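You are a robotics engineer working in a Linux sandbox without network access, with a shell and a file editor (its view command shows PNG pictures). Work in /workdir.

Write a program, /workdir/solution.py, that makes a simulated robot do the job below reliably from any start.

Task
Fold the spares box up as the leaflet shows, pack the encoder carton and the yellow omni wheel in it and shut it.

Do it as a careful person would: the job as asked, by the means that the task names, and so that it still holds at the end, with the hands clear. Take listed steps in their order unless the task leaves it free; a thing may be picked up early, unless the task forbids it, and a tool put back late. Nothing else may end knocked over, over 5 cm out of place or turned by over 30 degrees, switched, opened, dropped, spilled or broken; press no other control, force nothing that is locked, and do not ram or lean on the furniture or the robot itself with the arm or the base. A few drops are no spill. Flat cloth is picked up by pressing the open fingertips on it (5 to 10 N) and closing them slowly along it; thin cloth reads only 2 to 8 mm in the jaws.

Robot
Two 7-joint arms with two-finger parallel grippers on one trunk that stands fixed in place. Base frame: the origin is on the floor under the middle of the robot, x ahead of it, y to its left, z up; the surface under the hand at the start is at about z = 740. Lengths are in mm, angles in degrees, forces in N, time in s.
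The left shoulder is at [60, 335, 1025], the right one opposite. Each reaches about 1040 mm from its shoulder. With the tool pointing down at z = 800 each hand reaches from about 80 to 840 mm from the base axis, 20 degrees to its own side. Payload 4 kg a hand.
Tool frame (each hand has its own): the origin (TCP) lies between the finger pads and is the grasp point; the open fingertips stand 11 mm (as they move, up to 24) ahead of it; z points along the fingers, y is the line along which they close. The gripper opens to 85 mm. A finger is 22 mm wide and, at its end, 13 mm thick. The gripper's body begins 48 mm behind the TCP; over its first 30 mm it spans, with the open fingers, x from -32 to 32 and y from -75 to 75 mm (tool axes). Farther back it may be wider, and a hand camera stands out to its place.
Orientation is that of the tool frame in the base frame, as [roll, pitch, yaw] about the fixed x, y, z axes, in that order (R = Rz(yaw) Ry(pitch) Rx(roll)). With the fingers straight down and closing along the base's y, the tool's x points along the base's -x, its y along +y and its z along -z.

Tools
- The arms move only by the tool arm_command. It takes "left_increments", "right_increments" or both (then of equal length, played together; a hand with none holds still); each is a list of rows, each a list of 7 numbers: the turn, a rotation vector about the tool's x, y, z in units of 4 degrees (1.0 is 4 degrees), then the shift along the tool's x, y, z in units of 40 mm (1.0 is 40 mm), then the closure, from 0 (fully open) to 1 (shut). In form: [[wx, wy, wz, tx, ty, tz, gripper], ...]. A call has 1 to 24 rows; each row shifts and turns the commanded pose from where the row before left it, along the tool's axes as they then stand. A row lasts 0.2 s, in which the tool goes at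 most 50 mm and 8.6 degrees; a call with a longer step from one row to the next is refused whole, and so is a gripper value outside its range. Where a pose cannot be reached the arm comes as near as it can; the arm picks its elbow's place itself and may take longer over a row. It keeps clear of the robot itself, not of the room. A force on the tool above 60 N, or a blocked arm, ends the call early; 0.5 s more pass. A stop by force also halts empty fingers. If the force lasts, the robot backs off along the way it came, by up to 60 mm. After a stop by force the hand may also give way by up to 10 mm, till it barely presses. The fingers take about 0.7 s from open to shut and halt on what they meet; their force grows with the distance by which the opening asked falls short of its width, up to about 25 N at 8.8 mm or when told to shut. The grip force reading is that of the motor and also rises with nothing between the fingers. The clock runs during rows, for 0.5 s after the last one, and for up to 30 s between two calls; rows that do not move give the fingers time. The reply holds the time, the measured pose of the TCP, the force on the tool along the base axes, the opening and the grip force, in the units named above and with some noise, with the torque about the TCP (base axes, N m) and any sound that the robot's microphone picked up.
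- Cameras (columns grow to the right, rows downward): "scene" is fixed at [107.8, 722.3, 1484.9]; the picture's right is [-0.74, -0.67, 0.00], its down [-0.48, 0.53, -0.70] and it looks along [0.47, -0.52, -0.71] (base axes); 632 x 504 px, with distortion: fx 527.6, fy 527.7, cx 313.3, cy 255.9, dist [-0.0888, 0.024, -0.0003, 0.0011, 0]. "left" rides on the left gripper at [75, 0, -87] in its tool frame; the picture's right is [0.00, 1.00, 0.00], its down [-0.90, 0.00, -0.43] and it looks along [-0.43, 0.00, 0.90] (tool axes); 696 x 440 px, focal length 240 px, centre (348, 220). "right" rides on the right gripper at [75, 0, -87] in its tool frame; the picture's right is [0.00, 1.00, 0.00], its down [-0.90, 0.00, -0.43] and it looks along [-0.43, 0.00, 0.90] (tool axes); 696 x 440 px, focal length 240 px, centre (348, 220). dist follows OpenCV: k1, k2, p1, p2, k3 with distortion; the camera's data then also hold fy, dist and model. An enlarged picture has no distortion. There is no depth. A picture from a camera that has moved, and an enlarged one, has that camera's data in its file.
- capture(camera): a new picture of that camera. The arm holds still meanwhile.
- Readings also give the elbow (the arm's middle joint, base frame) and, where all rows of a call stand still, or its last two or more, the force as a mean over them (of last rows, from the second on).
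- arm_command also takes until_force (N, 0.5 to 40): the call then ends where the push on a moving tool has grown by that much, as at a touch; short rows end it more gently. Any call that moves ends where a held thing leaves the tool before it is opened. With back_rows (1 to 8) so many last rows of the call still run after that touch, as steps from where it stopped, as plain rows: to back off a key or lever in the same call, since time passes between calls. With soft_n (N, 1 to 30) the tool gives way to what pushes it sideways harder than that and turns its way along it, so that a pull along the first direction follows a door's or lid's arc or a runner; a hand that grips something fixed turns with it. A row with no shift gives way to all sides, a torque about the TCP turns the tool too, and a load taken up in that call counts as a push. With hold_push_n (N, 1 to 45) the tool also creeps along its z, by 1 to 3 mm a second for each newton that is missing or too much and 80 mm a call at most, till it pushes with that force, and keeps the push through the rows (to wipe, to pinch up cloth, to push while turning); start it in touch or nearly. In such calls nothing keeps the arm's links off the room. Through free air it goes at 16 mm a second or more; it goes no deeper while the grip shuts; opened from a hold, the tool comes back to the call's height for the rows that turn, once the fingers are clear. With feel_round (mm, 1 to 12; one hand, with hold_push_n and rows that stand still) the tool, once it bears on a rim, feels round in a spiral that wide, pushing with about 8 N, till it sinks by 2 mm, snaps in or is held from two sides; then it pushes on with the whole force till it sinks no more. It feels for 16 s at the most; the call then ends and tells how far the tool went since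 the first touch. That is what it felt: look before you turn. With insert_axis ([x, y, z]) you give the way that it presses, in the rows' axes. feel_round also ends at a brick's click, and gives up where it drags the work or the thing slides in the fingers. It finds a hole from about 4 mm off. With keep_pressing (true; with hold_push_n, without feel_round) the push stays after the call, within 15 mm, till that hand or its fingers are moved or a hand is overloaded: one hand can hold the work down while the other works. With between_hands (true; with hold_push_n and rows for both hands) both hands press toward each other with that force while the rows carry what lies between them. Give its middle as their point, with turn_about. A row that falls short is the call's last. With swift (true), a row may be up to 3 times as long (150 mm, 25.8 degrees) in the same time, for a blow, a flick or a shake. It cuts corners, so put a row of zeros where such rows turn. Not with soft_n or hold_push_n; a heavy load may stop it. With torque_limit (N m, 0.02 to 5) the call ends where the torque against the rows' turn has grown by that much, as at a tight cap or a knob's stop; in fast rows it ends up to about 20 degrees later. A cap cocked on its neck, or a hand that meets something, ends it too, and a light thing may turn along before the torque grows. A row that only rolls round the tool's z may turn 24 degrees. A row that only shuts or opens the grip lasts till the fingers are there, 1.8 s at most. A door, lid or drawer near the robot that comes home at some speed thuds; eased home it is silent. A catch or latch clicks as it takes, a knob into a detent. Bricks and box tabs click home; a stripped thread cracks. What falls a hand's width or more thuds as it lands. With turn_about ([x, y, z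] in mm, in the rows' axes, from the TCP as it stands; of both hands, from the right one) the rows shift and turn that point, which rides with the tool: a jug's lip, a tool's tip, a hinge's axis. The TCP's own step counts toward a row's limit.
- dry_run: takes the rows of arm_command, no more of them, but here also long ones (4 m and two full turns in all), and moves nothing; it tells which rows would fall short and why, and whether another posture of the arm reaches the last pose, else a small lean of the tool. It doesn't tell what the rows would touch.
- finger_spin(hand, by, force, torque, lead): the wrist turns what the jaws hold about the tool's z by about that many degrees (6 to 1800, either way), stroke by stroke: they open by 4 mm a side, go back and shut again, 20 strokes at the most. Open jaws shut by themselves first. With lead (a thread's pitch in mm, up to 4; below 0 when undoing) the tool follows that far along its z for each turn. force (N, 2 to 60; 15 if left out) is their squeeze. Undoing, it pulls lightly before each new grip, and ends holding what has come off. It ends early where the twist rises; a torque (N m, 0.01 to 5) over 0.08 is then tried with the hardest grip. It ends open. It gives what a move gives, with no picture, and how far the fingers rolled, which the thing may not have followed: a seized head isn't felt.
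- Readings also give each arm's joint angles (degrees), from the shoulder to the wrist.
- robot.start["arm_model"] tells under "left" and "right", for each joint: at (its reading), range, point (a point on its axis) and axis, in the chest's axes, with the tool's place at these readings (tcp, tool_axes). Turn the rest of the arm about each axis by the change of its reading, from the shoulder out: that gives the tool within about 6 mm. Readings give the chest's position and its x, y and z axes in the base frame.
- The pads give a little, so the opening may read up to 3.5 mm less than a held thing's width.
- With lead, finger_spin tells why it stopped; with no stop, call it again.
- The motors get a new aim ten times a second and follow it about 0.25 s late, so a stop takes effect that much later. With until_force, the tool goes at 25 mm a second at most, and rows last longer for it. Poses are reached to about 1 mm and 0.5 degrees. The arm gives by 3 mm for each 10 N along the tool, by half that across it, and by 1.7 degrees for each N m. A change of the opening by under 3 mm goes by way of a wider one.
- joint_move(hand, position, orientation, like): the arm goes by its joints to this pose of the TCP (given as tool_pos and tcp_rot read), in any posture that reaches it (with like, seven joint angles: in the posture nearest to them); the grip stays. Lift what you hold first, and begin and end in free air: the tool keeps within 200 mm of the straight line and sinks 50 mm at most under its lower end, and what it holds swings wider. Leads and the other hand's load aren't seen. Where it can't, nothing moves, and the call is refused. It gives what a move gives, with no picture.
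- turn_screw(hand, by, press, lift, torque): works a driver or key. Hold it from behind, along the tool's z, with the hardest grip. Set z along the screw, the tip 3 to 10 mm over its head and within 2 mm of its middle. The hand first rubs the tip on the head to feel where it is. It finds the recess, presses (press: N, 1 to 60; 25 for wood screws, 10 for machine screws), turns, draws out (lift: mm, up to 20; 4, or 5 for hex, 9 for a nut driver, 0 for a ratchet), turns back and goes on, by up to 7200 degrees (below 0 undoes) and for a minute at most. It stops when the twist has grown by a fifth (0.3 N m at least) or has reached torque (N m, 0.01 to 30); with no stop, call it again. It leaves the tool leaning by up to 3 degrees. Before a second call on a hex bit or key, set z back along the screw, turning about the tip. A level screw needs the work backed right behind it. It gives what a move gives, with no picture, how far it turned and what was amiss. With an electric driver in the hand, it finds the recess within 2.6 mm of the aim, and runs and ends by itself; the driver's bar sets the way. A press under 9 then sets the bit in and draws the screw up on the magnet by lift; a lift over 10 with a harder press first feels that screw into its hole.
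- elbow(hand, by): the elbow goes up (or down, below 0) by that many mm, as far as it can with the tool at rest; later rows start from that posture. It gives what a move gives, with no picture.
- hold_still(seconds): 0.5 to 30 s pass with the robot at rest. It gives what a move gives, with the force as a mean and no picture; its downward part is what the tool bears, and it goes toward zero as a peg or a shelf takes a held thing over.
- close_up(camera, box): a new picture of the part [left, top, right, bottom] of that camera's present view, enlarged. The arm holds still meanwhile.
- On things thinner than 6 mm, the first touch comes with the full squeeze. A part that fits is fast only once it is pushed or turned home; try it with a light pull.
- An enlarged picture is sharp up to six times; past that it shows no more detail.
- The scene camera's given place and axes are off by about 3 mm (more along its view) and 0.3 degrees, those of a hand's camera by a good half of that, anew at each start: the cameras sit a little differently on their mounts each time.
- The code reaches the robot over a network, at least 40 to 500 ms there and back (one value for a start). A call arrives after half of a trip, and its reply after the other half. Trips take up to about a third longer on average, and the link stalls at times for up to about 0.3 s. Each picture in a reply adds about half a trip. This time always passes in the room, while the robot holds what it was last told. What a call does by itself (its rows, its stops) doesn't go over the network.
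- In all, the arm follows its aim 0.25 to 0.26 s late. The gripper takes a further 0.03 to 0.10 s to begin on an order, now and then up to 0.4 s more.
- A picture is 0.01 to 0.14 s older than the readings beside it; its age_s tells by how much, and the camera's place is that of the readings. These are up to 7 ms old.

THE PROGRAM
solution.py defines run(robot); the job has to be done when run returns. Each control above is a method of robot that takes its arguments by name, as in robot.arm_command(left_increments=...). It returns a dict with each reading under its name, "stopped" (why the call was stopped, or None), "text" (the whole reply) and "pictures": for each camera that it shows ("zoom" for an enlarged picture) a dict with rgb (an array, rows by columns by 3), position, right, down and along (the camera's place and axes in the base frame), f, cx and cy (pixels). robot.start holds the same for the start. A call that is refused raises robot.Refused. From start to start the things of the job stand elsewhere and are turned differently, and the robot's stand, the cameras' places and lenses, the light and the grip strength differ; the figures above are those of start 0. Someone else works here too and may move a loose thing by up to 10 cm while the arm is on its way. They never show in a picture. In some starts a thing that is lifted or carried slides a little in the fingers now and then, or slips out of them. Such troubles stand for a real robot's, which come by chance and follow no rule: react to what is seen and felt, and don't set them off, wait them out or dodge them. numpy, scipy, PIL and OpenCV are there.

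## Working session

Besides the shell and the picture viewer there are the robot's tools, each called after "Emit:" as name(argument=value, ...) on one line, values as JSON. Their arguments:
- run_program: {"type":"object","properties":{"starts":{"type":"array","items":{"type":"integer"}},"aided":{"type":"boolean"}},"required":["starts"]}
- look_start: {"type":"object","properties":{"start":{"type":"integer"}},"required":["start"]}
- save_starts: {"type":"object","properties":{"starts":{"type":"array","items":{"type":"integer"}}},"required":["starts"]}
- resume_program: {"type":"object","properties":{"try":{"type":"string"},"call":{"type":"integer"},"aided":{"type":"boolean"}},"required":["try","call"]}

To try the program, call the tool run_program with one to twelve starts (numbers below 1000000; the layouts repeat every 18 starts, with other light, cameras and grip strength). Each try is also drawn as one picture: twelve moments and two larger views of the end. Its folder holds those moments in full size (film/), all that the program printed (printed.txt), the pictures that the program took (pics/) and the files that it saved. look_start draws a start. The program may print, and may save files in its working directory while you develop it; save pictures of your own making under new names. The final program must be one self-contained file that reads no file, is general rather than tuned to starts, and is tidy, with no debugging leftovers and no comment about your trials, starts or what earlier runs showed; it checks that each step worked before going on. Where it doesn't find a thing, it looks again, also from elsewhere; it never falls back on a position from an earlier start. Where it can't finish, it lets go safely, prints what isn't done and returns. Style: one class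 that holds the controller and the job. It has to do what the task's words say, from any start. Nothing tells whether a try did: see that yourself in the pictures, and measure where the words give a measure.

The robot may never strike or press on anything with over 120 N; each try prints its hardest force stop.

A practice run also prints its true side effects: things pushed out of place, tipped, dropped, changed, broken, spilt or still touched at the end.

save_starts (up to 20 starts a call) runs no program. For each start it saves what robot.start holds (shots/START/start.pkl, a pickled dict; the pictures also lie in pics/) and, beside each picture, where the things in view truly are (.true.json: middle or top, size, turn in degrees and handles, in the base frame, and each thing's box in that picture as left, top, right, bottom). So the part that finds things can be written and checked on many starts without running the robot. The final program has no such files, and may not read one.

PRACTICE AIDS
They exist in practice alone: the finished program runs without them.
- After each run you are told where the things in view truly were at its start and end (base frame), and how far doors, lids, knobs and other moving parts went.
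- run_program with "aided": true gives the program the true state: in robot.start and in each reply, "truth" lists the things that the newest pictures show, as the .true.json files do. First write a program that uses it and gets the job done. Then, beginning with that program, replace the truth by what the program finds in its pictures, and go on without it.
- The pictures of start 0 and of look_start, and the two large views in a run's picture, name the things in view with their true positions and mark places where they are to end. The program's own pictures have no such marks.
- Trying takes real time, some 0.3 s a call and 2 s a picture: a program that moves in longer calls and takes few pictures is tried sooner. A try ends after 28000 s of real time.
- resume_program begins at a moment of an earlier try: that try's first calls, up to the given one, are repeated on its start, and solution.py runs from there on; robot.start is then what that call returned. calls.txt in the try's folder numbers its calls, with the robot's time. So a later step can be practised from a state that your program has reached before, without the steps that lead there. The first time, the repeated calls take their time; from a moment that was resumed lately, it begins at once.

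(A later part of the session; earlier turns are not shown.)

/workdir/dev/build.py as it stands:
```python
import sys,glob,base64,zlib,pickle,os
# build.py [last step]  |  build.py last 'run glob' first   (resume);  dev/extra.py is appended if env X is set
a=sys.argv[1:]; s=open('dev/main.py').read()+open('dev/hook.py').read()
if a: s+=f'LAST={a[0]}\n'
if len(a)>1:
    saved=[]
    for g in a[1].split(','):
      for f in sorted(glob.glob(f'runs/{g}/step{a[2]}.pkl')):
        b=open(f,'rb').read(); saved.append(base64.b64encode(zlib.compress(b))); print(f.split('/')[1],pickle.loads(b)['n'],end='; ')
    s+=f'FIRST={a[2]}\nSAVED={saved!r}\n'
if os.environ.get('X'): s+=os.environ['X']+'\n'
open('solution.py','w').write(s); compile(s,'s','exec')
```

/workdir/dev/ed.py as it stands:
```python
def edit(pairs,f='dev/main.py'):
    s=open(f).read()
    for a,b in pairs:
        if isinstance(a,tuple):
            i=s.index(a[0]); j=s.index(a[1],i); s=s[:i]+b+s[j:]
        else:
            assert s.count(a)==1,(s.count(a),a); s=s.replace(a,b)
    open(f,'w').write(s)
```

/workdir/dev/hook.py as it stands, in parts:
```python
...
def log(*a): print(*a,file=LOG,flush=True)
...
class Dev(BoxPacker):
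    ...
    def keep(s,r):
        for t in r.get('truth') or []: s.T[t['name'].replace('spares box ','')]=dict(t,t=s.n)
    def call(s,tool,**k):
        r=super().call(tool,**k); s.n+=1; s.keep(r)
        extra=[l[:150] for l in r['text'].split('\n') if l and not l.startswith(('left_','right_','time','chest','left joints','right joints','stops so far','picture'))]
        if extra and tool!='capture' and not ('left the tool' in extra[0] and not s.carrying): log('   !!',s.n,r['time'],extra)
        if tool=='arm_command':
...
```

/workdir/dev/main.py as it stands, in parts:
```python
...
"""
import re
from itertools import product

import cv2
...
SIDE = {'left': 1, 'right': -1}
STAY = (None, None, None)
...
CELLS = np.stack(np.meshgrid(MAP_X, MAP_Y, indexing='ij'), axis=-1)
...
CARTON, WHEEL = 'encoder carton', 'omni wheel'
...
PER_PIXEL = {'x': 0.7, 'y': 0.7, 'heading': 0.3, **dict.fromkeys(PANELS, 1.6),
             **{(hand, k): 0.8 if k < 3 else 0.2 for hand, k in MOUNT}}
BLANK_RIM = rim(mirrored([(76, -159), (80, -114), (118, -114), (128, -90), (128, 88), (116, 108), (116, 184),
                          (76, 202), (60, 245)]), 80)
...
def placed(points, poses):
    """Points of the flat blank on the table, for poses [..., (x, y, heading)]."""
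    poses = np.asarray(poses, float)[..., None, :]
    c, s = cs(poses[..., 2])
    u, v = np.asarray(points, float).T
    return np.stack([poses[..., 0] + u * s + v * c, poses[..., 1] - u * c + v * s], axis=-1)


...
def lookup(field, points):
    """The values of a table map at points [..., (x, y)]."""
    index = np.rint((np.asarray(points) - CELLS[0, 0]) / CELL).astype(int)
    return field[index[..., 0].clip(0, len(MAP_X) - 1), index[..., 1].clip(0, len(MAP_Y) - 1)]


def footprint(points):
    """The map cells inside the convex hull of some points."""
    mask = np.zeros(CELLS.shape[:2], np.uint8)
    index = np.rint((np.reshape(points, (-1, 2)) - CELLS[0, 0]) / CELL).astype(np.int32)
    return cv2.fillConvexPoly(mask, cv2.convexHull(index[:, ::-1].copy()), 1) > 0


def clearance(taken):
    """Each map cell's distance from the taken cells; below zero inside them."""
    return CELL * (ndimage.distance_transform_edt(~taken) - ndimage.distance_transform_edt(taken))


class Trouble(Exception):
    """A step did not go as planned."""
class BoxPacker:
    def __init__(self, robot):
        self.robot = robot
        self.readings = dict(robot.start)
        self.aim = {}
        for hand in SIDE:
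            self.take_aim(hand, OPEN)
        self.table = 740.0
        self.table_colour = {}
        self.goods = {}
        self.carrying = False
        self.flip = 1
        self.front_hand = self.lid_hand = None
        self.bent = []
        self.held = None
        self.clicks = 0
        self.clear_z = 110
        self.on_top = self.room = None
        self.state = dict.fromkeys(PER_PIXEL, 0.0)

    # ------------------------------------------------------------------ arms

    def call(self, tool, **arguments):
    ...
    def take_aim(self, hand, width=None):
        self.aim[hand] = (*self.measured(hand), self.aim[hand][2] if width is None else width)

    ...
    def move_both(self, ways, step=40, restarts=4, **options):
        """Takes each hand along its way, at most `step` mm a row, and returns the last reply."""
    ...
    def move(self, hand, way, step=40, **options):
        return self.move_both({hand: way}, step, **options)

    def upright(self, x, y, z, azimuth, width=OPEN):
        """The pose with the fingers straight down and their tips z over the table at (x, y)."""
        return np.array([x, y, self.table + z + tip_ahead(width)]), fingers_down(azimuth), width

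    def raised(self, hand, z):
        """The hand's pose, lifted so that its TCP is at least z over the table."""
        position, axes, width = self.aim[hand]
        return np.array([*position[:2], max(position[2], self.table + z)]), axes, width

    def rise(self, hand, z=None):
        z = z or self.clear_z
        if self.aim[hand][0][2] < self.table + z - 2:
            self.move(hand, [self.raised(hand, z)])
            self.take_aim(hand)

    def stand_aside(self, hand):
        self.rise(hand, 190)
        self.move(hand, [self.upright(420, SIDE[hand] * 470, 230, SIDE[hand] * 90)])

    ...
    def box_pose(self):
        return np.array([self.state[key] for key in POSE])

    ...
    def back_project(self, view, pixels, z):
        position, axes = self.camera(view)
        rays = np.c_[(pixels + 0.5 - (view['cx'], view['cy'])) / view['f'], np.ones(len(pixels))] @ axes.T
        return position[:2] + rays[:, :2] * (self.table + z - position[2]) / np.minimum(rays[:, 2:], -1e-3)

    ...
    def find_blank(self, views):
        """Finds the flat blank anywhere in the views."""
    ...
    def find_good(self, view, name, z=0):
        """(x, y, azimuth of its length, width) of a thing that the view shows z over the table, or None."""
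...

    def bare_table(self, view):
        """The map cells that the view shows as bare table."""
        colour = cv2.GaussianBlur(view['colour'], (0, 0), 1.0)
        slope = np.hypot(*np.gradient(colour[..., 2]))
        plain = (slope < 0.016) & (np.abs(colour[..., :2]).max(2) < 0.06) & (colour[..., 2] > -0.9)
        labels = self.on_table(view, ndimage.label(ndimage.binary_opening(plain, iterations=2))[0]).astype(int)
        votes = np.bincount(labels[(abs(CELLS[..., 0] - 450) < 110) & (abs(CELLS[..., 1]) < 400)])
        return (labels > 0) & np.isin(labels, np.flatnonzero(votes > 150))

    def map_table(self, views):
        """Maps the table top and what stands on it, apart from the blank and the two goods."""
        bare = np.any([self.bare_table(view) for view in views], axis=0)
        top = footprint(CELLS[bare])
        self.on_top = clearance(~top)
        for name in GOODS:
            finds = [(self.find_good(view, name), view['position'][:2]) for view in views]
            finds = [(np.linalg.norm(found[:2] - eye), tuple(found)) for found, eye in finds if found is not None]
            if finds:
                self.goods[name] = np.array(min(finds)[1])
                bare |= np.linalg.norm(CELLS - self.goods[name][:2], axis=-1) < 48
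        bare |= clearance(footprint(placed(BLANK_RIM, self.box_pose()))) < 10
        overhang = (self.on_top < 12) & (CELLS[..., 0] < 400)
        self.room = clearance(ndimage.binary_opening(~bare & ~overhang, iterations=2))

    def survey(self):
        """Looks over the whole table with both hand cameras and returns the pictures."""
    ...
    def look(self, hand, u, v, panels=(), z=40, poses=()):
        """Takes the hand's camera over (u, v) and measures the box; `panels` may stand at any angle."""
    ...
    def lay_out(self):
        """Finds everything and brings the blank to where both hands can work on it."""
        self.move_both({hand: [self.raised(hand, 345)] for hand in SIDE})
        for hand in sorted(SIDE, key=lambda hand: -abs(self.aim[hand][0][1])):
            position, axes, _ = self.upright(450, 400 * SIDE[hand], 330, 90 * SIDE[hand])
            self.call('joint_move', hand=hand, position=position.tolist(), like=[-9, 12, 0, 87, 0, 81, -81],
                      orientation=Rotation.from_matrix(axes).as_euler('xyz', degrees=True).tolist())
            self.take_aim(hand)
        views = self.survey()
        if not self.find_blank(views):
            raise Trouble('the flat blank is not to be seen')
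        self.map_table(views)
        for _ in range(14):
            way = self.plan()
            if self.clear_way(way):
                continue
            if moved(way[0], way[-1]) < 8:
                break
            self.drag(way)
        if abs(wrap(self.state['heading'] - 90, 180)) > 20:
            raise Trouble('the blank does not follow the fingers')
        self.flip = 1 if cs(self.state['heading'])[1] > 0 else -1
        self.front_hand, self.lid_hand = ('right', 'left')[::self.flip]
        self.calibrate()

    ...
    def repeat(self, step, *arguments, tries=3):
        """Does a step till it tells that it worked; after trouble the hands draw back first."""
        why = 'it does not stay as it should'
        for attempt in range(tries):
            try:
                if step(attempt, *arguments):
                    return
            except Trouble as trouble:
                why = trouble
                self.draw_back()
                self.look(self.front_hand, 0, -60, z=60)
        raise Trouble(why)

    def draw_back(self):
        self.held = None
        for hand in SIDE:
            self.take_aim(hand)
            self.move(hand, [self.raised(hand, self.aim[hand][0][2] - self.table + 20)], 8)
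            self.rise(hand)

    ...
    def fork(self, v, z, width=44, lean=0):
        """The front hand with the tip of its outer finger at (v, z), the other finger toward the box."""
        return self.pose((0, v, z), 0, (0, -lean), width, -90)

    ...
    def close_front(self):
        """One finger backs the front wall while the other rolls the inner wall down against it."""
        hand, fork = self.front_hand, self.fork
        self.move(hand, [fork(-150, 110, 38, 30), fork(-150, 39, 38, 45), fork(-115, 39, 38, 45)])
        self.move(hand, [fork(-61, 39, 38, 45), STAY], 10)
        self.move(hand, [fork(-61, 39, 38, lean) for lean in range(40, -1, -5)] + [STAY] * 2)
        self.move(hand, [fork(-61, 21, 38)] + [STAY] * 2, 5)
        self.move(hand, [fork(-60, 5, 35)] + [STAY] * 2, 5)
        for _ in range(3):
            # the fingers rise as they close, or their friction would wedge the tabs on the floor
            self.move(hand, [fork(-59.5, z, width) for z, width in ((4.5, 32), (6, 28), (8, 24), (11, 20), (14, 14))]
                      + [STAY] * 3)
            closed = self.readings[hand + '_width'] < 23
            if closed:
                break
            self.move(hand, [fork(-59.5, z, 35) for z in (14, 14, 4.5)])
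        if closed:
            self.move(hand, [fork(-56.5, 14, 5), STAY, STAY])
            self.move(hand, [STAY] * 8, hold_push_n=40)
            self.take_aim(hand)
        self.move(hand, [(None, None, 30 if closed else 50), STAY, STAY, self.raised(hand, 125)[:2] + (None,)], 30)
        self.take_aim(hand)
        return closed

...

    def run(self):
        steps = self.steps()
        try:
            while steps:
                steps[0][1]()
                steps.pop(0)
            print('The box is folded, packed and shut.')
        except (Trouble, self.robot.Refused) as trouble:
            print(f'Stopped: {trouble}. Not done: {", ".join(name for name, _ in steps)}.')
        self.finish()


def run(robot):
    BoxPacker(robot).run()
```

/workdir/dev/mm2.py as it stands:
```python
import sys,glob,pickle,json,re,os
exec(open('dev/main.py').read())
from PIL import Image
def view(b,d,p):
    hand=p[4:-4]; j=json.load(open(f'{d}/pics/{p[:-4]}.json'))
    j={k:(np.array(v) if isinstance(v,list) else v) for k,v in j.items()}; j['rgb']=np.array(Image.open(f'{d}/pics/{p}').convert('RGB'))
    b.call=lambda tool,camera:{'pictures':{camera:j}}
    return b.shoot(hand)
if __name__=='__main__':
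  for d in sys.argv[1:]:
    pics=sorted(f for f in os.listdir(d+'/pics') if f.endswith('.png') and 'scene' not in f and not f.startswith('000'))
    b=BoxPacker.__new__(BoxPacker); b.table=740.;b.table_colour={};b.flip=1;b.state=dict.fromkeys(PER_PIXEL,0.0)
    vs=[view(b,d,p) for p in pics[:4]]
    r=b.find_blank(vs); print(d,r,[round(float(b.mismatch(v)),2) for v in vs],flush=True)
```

```bash
cd /workdir; python3 dev/sum.py 060; awk '/== step 6/{f=1} f' runs/060_start0/log.txt | cut -c1-330 | head -60
```

```text
## 060_start0 The hands could not be taken right away: out of reach.
    cal [478.8 43.9 444.3] 191s S-=89/88 S-=80/87 S+=87/86 E+-=84/85 E--=84/86 E++=89/86 E-+=87/86 front=27/31 top=33 inner=26/2 front=38/51 top=77/51 inner=51/58 
    RETRY lock_front () 1
    W+=93/93 W-=97/96 flap=48/48 back=35/36 lid=3/1 
    TROUBLE 277 pack the encoder carton is not to be seen
    [280 right hand out of reach, approached as far as the arm can: row 7 (row ] [281 left hand out of reach, approached as far as the arm can: row 1 (row 1]
## 060_start1 The box is folded, packed and shut.
    cal [475.2 -5.7 88.3] 98s S-=91/90 S-=79/90 S+=87/86 E+-=85/86 ERR@93[-0.2  3.2  0.3] E--=85/87 E++=86/84 E-+=87/86 front=0/0 top=6/10 inner=6 
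    RETRY crease_front () 1
    front=31/31 top=36 inner=25/5 W+=95/94 W-=98/97 flap=46/45 back=33/35 lid=5/1 e(20.2,2.5) e(51.4,1.9) o(-22.1,3.4) 
    262 shut True 92 {'back': 87.5, 'lid': 94.9, 'flap': 84.7}
   
## 060_start3 The box is folded, packed and shut.
    cal [438.9 90.9 268.9] 55s S-=89/88 S-=80/88 S+=86/85 E+-=82/84 E--=84/86 E++=87/84 E-+=88/86 front=1/0 top=3/11 inner=7 
    RETRY crease_front () 1
    front=30/33 top=31 inner=26/2 W+=93/92 W-=99/97 flap=47/48 back=36/36 lid=2/1 e(21.4,-0.8) e(52.,0.2) o(-21.4,1.7) 
    236 shut True 91 {'back': 87.3, 'lid': 93.0, 'flap': 86.6}
   
## 060_start6 The box is folded, packed and shut.
    cal [498.7 24.7 89.6] 160s S-=90/89 S-=78/89 S+=87/85 E+-=83/85 E--=85/87 E++=87/84 E-+=90/87 front=27/30 top=33 inner=27/2 W+=94/92 W-=98/97 flap=48/48 back=34/36 lid=3/1 e(23.4,0.8) e(49.6,1.5) o(-20.1,3.) 
    303 shut True 91 {'back': 87.4, 'lid': 93.4, 'flap': 86.3}
   
## 060_start10 The box is folded, packed and shut.
    cal [489.6 -1.6 269.9] 62s S-=89/88 S+=86/85 E+-=82/84 E--=84/87 E++=86/84 E-+=88/86 front=28/30 top=32 inner=27/4 front=38/51 top=76/52 inner=51/55 ERR@126[-0.  -3.2 -0.1] 
    RETRY lock_front () 1
    front=89/90 top=110/70 inner=73/108 
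    RETRY lock_front () 2
    W+=93/93 W-=96/95 flap=48/47 back=35/36 lid=2/1 e(21.8,2.1) e(51.,2.9) o(-21.3,-0.4) 
    279 shut True 90 {'back': 87.4, 'lid': 93.1, 'flap': 86.5}
   
## 060_start15 The box is folded, packed and shut.
    cal [469.8 -44.5 267.4] 54s S-=89/89 S-=81/89 S+=87/85 E+-=83/86 E--=85/86 E++=88/86 E-+=88/85 front=-1/-0 top=5/10 inner=6 
    RETRY crease_front () 1
    front=27/30 top=32 inner=26/2 W+=93/93 W-=98/97 flap=46/46 back=36/36 lid=1/1 e(23.2,0.4) e(50.,2.4) o(-19.7,1.6) 
    235 shut True 92 {'back': 87.4, 'lid': 93.6, 'flap': 86.0}
   
## 060_start16 The box is folded, packed and shut.
    cal [489.3 17.2 88.9] 61s S-=88/88 S-=80/87 S+=86/85 E+-=83/84 E--=84/85 E++=87/85 E-+=87/85 front=28/30 top=30 inner=27/2 W+=92/92 W-=98/97 flap=48/48 back=36/36 lid=2/1 e(20.9,3.1) ERR@203[ 0.7 -3.1  0.1] e(50.9,4.1) o(-21.3,0.8) flap=60/48 back=46 lid=22/26 
    228 shut False 22 {'back': 46.0, 'lid': 26.0, 'flap': 47.7}
    
    RETRY shut () 1
    
    246 shut True 91 {'back': 87.3, 'lid': 93.2, 'flap': 86.4}
   
## 060_start17 The box is folded, packed and shut.
    cal [462.2  2.9 90.1] 69s S-=89/89 S+=87/86 E+-=84/85 E--=85/87 E++=86/85 E-+=87/86 front=28/33 top=34 inner=28/3 ERR@106[-0.2  3.8 -0.3] front=57/90 top=44/70 inner=38/106 ERR@130[ 0.   4.6 -0.4] 
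    RETRY lock_front () 1
    W+=94/93 W-=98/97 flap=49/47 back=36/36 lid=1/1 e(20.6,2.) e(50.,3.6) o(-21.4,3.1) 
    259 shut False 70 {'back': 85.7, 'lid': 78.5, 'flap': 93.8}
    
    RETRY shut () 1
    
    278 shut True 90 {'back': 87.3, 'lid': 93.1, 'flap': 86.5}
   
== step 6 pack_carton from call 269
TROUBLE 277 pack the encoder carton is not to be seen
   !! 280 591.9 ['right hand out of reach, approached as far as the arm can: row 7 (row 7: the arm would meet the other arm; short by 11.0 mm and 0.0 degrees)']
   !! 281 592.9 ['left hand out of reach, approached as far as the arm can: row 1 (row 1: the arm would meet the other arm; short by 6.0 mm and 0.0 degrees)']
cpu 42.057771396
```

```bash
cd /workdir && ls runs/060_start0/pics | grep png | tail -7; head -8 runs/060_start0/log.txt | cut -c1-200; python3 - <<'EOF'
from PIL import Image
import os
d='runs/060_start0/pics/'
p=sorted(f for f in os.listdir(d) if f.endswith('.png') and not f.startswith('000'))
l=[p[0],p[2],p[-4],p[-2]]
print(l)
im=Image.new('RGB',(1392,880))
for i,f in enumerate(l): im.paste(Image.open(d+f),(696*(i%2),440*(i//2)))
im.save('tmp/m.png')
EOF
```

```text
292_left.png
299_left.png
313_right.png
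317_left.png
318_right.png
320_left.png
321_right.png
== step 0 lay_out from call 0
10 plan [446.3 248.9 297.2] [373.2  29.4 371.1] [480.  50. 445.] 5.4
13 omni wheel [ 500.  -100.3   44.6   45.8] ([499.0, -100.0, 748.0], -42.0) [112.1 334.9]
24 omni wheel [ 620.6 -176.6    0.    40.7] ([619.0, -177.0, 748.0], -42.0) [ 39.9 458. ]
24 omni wheel [ 620.6 -176.6    0.    40.7] ([619.0, -177.0, 748.0], -42.0) [ 39.9 458. ]
24 plan [446.3 248.9 297.2] [373.2  29.4 371.1] [480.  50. 445.] 2.4
27 56s flat [448.4 246.5 297.2] err [ 3.4 -1.5  0.2]
33 67s flat [404.5 177.5 328.7] err [ 3.5  1.5 -0.3]
['008_left.png', '012_left.png', '317_left.png', '320_left.png']
```

View /workdir/tmp/m.png

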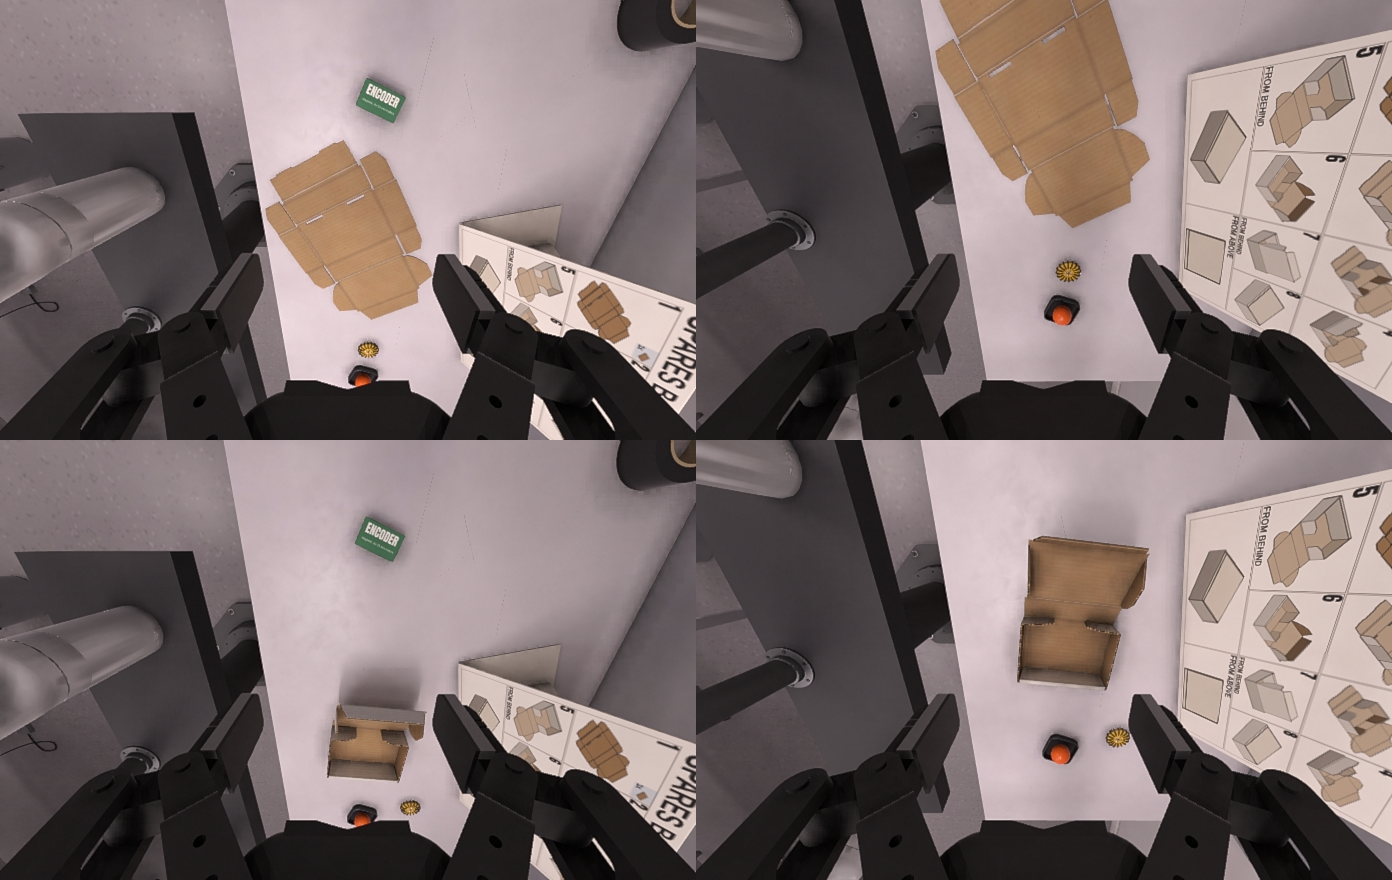

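```bash
cd /workdir && cat > /tmp/t.py <<'EOF'
import sys; sys.argv=['x']
__name__='x'
exec(open('dev/mm2.py').read())
d='runs/060_start0'
pics=sorted(f for f in os.listdir(d+'/pics') if f.endswith('.png') and 'scene' not in f and not f.startswith('000'))
b=BoxPacker.__new__(BoxPacker); b.table=740.;b.table_colour={};b.flip=1;b.state=dict.fromkeys(PER_PIXEL,0.0); b.goods={}
vs=[view(b,d,p) for p in pics[:4]]
b.find_blank(vs); b.map_table(vs); print(b.goods, lookup(b.on_top,(499,479)), b.table_colour)
v=vs[0]; print(v[CARTON].sum())
lab,n=ndimage.label(cv2.dilate(v[CARTON].astype(np.uint8),np.ones((4,4),np.uint8)))
for l in range(1,n+1):
    p=np.argwhere(v[CARTON]&(lab==l))[:,::-1].astype(np.int32)
    if len(p)>12:
        hull=cv2.convexHull(p)[:,0]; o=[b.back_project(v,hull,h).astype(np.float32) for h in (1,18)]
        a,c=cv2.intersectConvexConvex(*o); print(len(p),p.mean(0),a/66/40,cv2.minAreaRect(c))
print(v['colour'][110,375],v['colour'][112,385])
bare=np.any([b.bare_table(v) for v in vs],axis=0)
im=np.dstack([bare*255,(b.on_top>0)*128,(b.room>0)*255]).astype(np.uint8)[::-1,::-1]
cv2.imwrite('tmp/m.png',cv2.resize(im,None,fx=3,fy=3,interpolation=0))
EOF
python3 /tmp/t.py
```

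```text
{'omni wheel': array([500.46954346, -98.92715454, 114.58423233,  40.82320786])} -137.56816492197603 {'left': array([0.0670352 , 0.09190178, 5.4229174 ], dtype=float32), 'right': array([0.03315306, 0.06357861, 5.3411336 ], dtype=float32)}
845
845 [378.8591716  102.41656805] 0.9444064053622159 ((499.77166748046875, 480.1046142578125), (39.01802444458008, 64.93556213378906), 66.6640853881836)
[-0.17599201 -0.48990345 -1.047442  ] [-0.1651411  -0.46449327 -1.031012  ]
```

View /workdir/tmp/m.png

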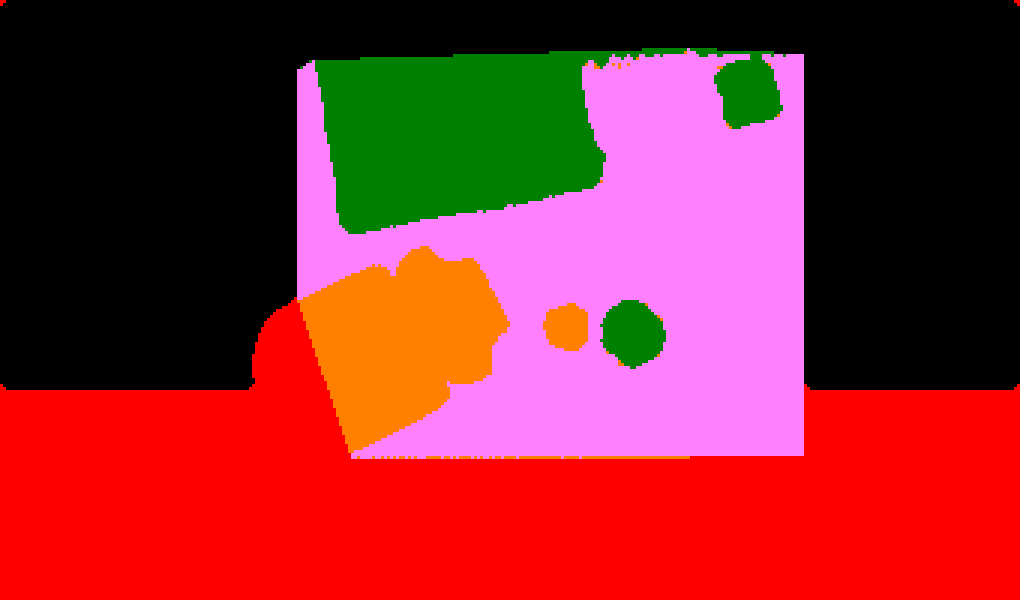

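```bash
cd /workdir && for s in 0 10 17 1 3 6 15 16; do echo "## $s"; grep "close_front" runs/060_start$s/forces.txt | awk '{$2="";$3="";$4="";print}' | tr '\n' ';' | sed 's/  */ /g; s/hold //g' | cut -c1-900; echo; grep -B1 -A3 "top=3" runs/060_start$s/log.txt | grep "look" | sed -n 1,2p | cut -c1-120; done
```

```text
## 0
178 [ 0.1 -1.5 0.4] 37.9 33;179 [ 0.1 -1.6 2.9] 38.8 33;180 [ 0.6 -0.5 3. ] 38.2 32;181 [0.2 0.7 5.4] 40.2 33;182 [0.7 0.1 3.8] 36.2 32;183 [ 3. 3.8 -4.8] 19.2 35;184 [ 1.8 2. -3.8] 15.0 33;185 [-4.4 -5.2 23.1] 14.2 31;186 [ 0.5 -0.5 -0.2] 29.7 32;197 [-0.7 -0.1 -0.6] 38.6 32;198 [-0.6 -1.4 0.3] 38.7 32;199 [-0.8 -1.7 0.2] 38.7 33;200 [ 0.7 -1.2 1.4] 38.7 32;201 [-0.4 -1.3 1.5] 35.1 32;202 [ 1.1 2.3 -5.1] 15.6 34;203 [-1.2 -1.2 -7. ] 9.6 32;204 [-7.8 -9.9 22.6] 8.6 31;205 [ 0.1 0. -0.5] 29.6 33;

169 362s look 0.05 [485.6  42.6 444.6] err [0.6 0.6 0.6]
177 381s look 0.03 [485.7  43.5 444.2] err [0.7 2.5 0.2] front=27/31 top=33 inner=26/2
## 10
108 [-0.3 -1. 0.4] 38.3 35;109 [ 0.3 -2.3 0.7] 38.6 34;110 [ 0.1 -1.1 2.6] 37.7 34;111 [-2. -1.3 7. ] 40.5 33;112 [ 1.9 -3.2 5.7] 37.2 34;113 [ 3.2 2.1 -4.6] 19.6 35;114 [ 2.4 0.8 -4. ] 15.4 34;115 [-5.2 -6.3 24.1] 15.4 33;116 [ 0.1 -0.7 -0.7] 30.5 35;127 [-1. -0.3 1.1] 37.5 33;128 [-0.2 -2.2 0.7] 38.0 34;129 [-1.2 -2. 0.1] 38.2 34;130 [ 1.1 -1.2 2.1] 38.2 34;131 [ 0.6 -2.2 2.3] 36.5 33;132 [ 0.6 1.2 -5.3] 17.2 36;133 [-1.3 -0.3 -5.4] 10.8 35;134 [-7.9 -9.2 23.1] 10.2 33;135 [-0.8 0.4 -0.8] 30.2 34;146 [-0.6 0.7 0.7] 37.8 33;147 [-0.8 0.5 -0.5] 37.8 33;148 [0.1 0.2 0.3] 37.8 33;149 [0.1 0.1 0.1] 37.8 33;150 [ 0.4 -0.8 0.4] 35.3 34;151 [-0.8 -2.2 -0.4] 14.3 34;152 [-2.5 -3.7 0.2] 9.6 33;153 [-7.2 -8.5 26.6] 9.3 32;154 [-0.3 -0.1 0.4] 29.8 34;

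99 226s look 0.05 [497.4  -0.5 269.7] err [-0.6 -1.5 -0.3]
107 244s look 0.03 [498.   -1.8 270. ] err [-0.  -2.8 -0. ] front=28/30 top=32 inner=27/4
## 17
107 [-0.1 -0.6 -0.1] 38.6 33;108 [-1.1 -2.6 1.4] 38.9 33;109 [-0.9 -1.4 3.2] 38.9 31;110 [ 0.5 -0.9 4.2] 39.1 32;111 [0.1 1.2 1.8] 38.4 6;113 [ 0.6 -0. 0.2] 37.9 6;116 [ 0.3 -1.5 2.5] 36.6 38;117 [ 1.7 0.8 -3.9] 18.6 40;118 [ 1.5 -1.9 -2.7] 14.5 40;119 [-6.3 -9.7 24.8] 12.2 37;120 [-0.1 -0.5 0.4] 29.7 38;131 [0. 0.2 1.2] 38.1 38;132 [-0.5 -3.1 -0.2] 38.6 38;133 [-0.7 -4.3 0.1] 38.8 38;134 [ 0.1 -4.4 2.8] 39.3 39;135 [ 0.4 -1.9 -0.1] 35.8 6;137 [ 0.1 -4.2 2.9] 36.2 38;138 [ 2.2 -2.7 -1.6] 16.7 39;139 [ 1.6 -4.8 -2.1] 11.0 39;140 [ -5.3 -11.7 24.9] 9.2 38;141 [-0.2 0.8 -0.4] 30.1 39;

98 246s look 0.04 [467.2   2.6  90.1] err [-0.8  1.6  0.1]
106 267s look 0.03 [467.8   3.8  89.7] err [-0.2  3.8 -0.3] front=28/33 top=34 inner=28/3
## 1
134 [ 0.2 -1.2 0.1] 38.0 32;135 [-0.4 -2.7 1.3] 38.5 32;136 [-0.3 -0.4 2.8] 38.0 32;137 [0.7 0.1 5.3] 38.4 33;138 [-0.1 2.1 0.7] 36.9 32;139 [ 0.7 3. -3.8] 16.5 5;141 [ 1.9 -2.3 0.1] 13.6 37;142 [ 0.2 -2.6 0.6] 9.2 36;143 [-5.5 -8.9 26.7] 9.5 36;144 [0.2 1.1 0.1] 29.5 37;

133 290s look 0.03 [481.1  -7.7  88.1] err [0.1 2.3 0.1] front=31/31 top=36 inner=25/5
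146 317s look 0.05 [482.2  -9.9  88.4] err [0.2 1.1 0.4]
## 3
106 [ 1. -0.5 -0.1] 38.4 31;107 [-0.4 -2.2 1.3] 38.8 31;108 [-0.3 -0.7 2.8] 38.1 32;109 [0.4 0. 5. ] 38.4 31;110 [-0.4 2. 1.7] 38.8 4;112 [ 0.2 0.9 -1.7] 36.3 6;114 [-1.4 -3.2 1.4] 36.0 33;115 [ 2.3 1.5 -4.8] 17.3 34;116 [ 3.4 -0.7 -8.8] 10.0 34;117 [-4.4 -6.5 23.7] 9.4 32;118 [ 1.1 -0.3 -0.6] 30.2 34;

93 201s look 0.04 [444.2  94.  268.6] err [-0.8 -1.  -0.4]
97 212s look 0.03 [445.   91.7 269. ] err [-1.  -1.3 -0. ] front=1/0 top=3/11 inner=7
## 6
172 [-0.2 -0. -0.3] 38.0 31;173 [-0.3 -3.9 2. ] 38.5 32;174 [ 0.7 -0.6 2.7] 38.5 32;175 [-0.4 -1.1 6.6] 39.6 32;176 [ 0.4 0.4 -1.1] 35.2 5;178 [-0. -3.5 6.5] 35.5 35;179 [ 2.9 0.6 -2.7] 18.4 36;180 [ 3.1 -2.4 -3.6] 9.4 35;181 [-4.4 -9.7 24. ] 9.4 34;182 [0.3 0.9 0.5] 30.1 36;

163 320s look 0.05 [504.9  24.2  89.8] err [-0.1  1.2 -0.2]
171 339s look 0.03 [505.5  24.5  89.6] err [-0.5  2.5 -0.4] front=27/30 top=33 inner=27/2
## 15
105 [ 0.7 -0.2 -0.9] 38.0 29;106 [-0.3 -1.6 0.3] 37.9 30;107 [-0.2 0.3 2.8] 37.9 30;108 [ 0.1 -0.1 4.9] 38.4 30;109 [ 1.7 -0.1 -1.5] 35.5 6;111 [-0. 0.1 3.9] 35.1 35;112 [ 2.8 5.1 -4.8] 18.3 37;113 [ 0.8 -0.2 -6.3] 9.5 35;114 [-7.4 -8.6 22.1] 9.3 34;115 [1.4 0. 0.5] 29.4 35;

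104 245s look 0.03 [476.4 -43.3 267.5] err [ 0.4 -2.3  0.5] front=27/30 top=32 inner=26/2
117 272s look 0.05 [477.3 -40.3 267.4] err [ 1.3 -0.3 -0.6]
## 16
106 [ 0.2 0. -0.4] 38.4 34;107 [-0.7 -3.6 2.2] 38.4 34;108 [-1.1 -0.4 3.1] 38.4 34;109 [ 0.1 -2.1 6.6] 39.2 34;110 [-0.5 0.7 2.6] 38.1 5;112 [ 0.8 0.6 -0.8] 35.1 6;114 [ 1.7 -3.4 5.5] 35.0 39;115 [ 4.7 1.8 -4.9] 16.8 40;116 [ 4.8 -1.3 -7.4] 9.3 40;117 [-5. -9.2 25.8] 9.3 38;118 [-0.1 -0.8 0.6] 30.6 38;

97 222s look 0.05 [495.9  18.9  89.1] err [-0.1  0.9  0.1]
105 240s look 0.03 [496.8  20.   88.7] err [-0.2  2.  -0.3] front=28/30 top=30 inner=27/2
```

```bash
cd /workdir && cat > /tmp/e.py <<'EOF'
import sys; sys.path.insert(0,'dev')
from ed import edit
edit([
('''        votes = np.bincount(labels[(abs(CELLS[..., 0] - 450) < 110) & (abs(CELLS[..., 1]) < 400)])
''','''        middle = (abs(CELLS[..., 0] - 450) < 110) & (abs(CELLS[..., 1]) < 450)
        round_blank = (clearance(footprint(placed(BLANK_RIM, self.box_pose()))) < 70) & (CELLS[..., 0] > 340)
        votes = np.bincount(labels[middle | round_blank])
'''),
('''            views = self.survey()
        finds = [(self.find_good(view, name), view['position'][:2]) for view in views]
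        finds = [(np.linalg.norm(found[:2] - eye), tuple(found)) for found, eye in finds if found is not None]
        if not finds:
            raise Trouble(f'the {name} is not to be seen')
        self.goods[name] = np.array(min(finds)[1])
''','''            views = self.survey()
            self.move_both({hand: [self.upright(450, k * 400, 330, k * 90)] for hand, k in SIDE.items()})
        if not self.locate(views, name):
            raise Trouble(f'the {name} is not to be seen')
'''),
('''            finds = [(self.find_good(view, name), view['position'][:2]) for view in views]
            finds = [(np.linalg.norm(found[:2] - eye), tuple(found)) for found, eye in finds if found is not None]
            if finds:
                self.goods[name] = np.array(min(finds)[1])
''','''            if self.locate(views, name):
'''),
('''    def bare_table(self, view):
''','''    def locate(self, views, name):
        """Notes a good's place from the view that shows it most squarely; tells whether any shows it."""
        finds = [(self.find_good(view, name), view['position'][:2]) for view in views]
        finds = [(np.linalg.norm(found[:2] - eye), tuple(found)) for found, eye in finds if found is not None]
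        if finds:
            self.goods[name] = np.array(min(finds)[1])
        return bool(finds)

    def bare_table(self, view):
'''),
('''                self.draw_back()
                self.look(self.front_hand, 0, -60, z=60)
''','''                self.draw_back()
                self.stand_aside(self.lid_hand)
                self.look(self.front_hand, 0, -60, z=60)
'''),
('''        self.held = None
        for hand in SIDE:
            self.take_aim(hand)
            self.move(hand, [self.raised(hand, self.aim[hand][0][2] - self.table + 20)], 8)
            self.rise(hand)
''','''        self.held = None
        for hand in SIDE:
            self.take_aim(hand)
            if self.aim[hand][0][2] < self.table + self.clear_z:
                with suppress(Trouble):
                    self.move(hand, [self.raised(hand, self.aim[hand][0][2] - self.table + 20)], 8)
                    self.rise(hand)
'''),
("import re\nfrom itertools","import re\nfrom contextlib import suppress\nfrom itertools"),
(("        try:\n            self.carrying = False\n            self.draw_back()","    def run(self):"),
'''        self.carrying = False
        self.draw_back()
        for hand in (*SIDE, *SIDE):
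            with suppress(Trouble, self.robot.Refused):
                self.stand_aside(hand)

'''),
('''            self.move(hand, [fork(-56.5, 14, 5), STAY, STAY])
            self.move(hand, [STAY] * 8, hold_push_n=40)
''','''            for tries_left in range(3, -1, -1):
                self.move(hand, [fork(-56.5, 15, 5), STAY, STAY])
                width = self.readings[hand + '_width']
                if width < 10.8 or not tries_left:
                    break
                self.move(hand, [fork(-59, z, width + 3) for z in (15, 15, 9)])
            self.move(hand, [STAY] * 8, hold_push_n=40)
'''),
])
edit([("        for t in r.get('truth') or []: s.T[t['name'].replace('spares box ','')]=dict(t,t=s.n)\n",
"""        for t in r.get('truth') or []:
            o=s.T.get(t['name'])
            if o and not any(k in t['name'] for k in ('spares','encoder','omni')) and np.abs(np.subtract(o['centre'],t['centre'])).max()>1.5: log('TROUBLE moved',t['name'],o['t'],s.n,o['centre'],t['centre'])
            s.T[t['name'].replace('spares box ','')]=dict(t,t=s.n)
""")],'dev/hook.py')
EOF
python3 /tmp/e.py && python3 /tmp/t.py | head -1 && python3 dev/build.py 4 && grep -n "draw_back()" dev/main.py
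```

```text
{'encoder carton': array([499.77166748, 480.10461426, 156.66408539,  39.01802444]), 'omni wheel': array([500.46954346, -98.92715454, 114.58423233,  40.82320786])} 149.164338901763 {'left': array([0.0670352 , 0.09190178, 5.4229174 ], dtype=float32), 'right': array([0.03315306, 0.06357861, 5.3411336 ], dtype=float32)}
759:                self.draw_back()
1264:        self.draw_back()
```

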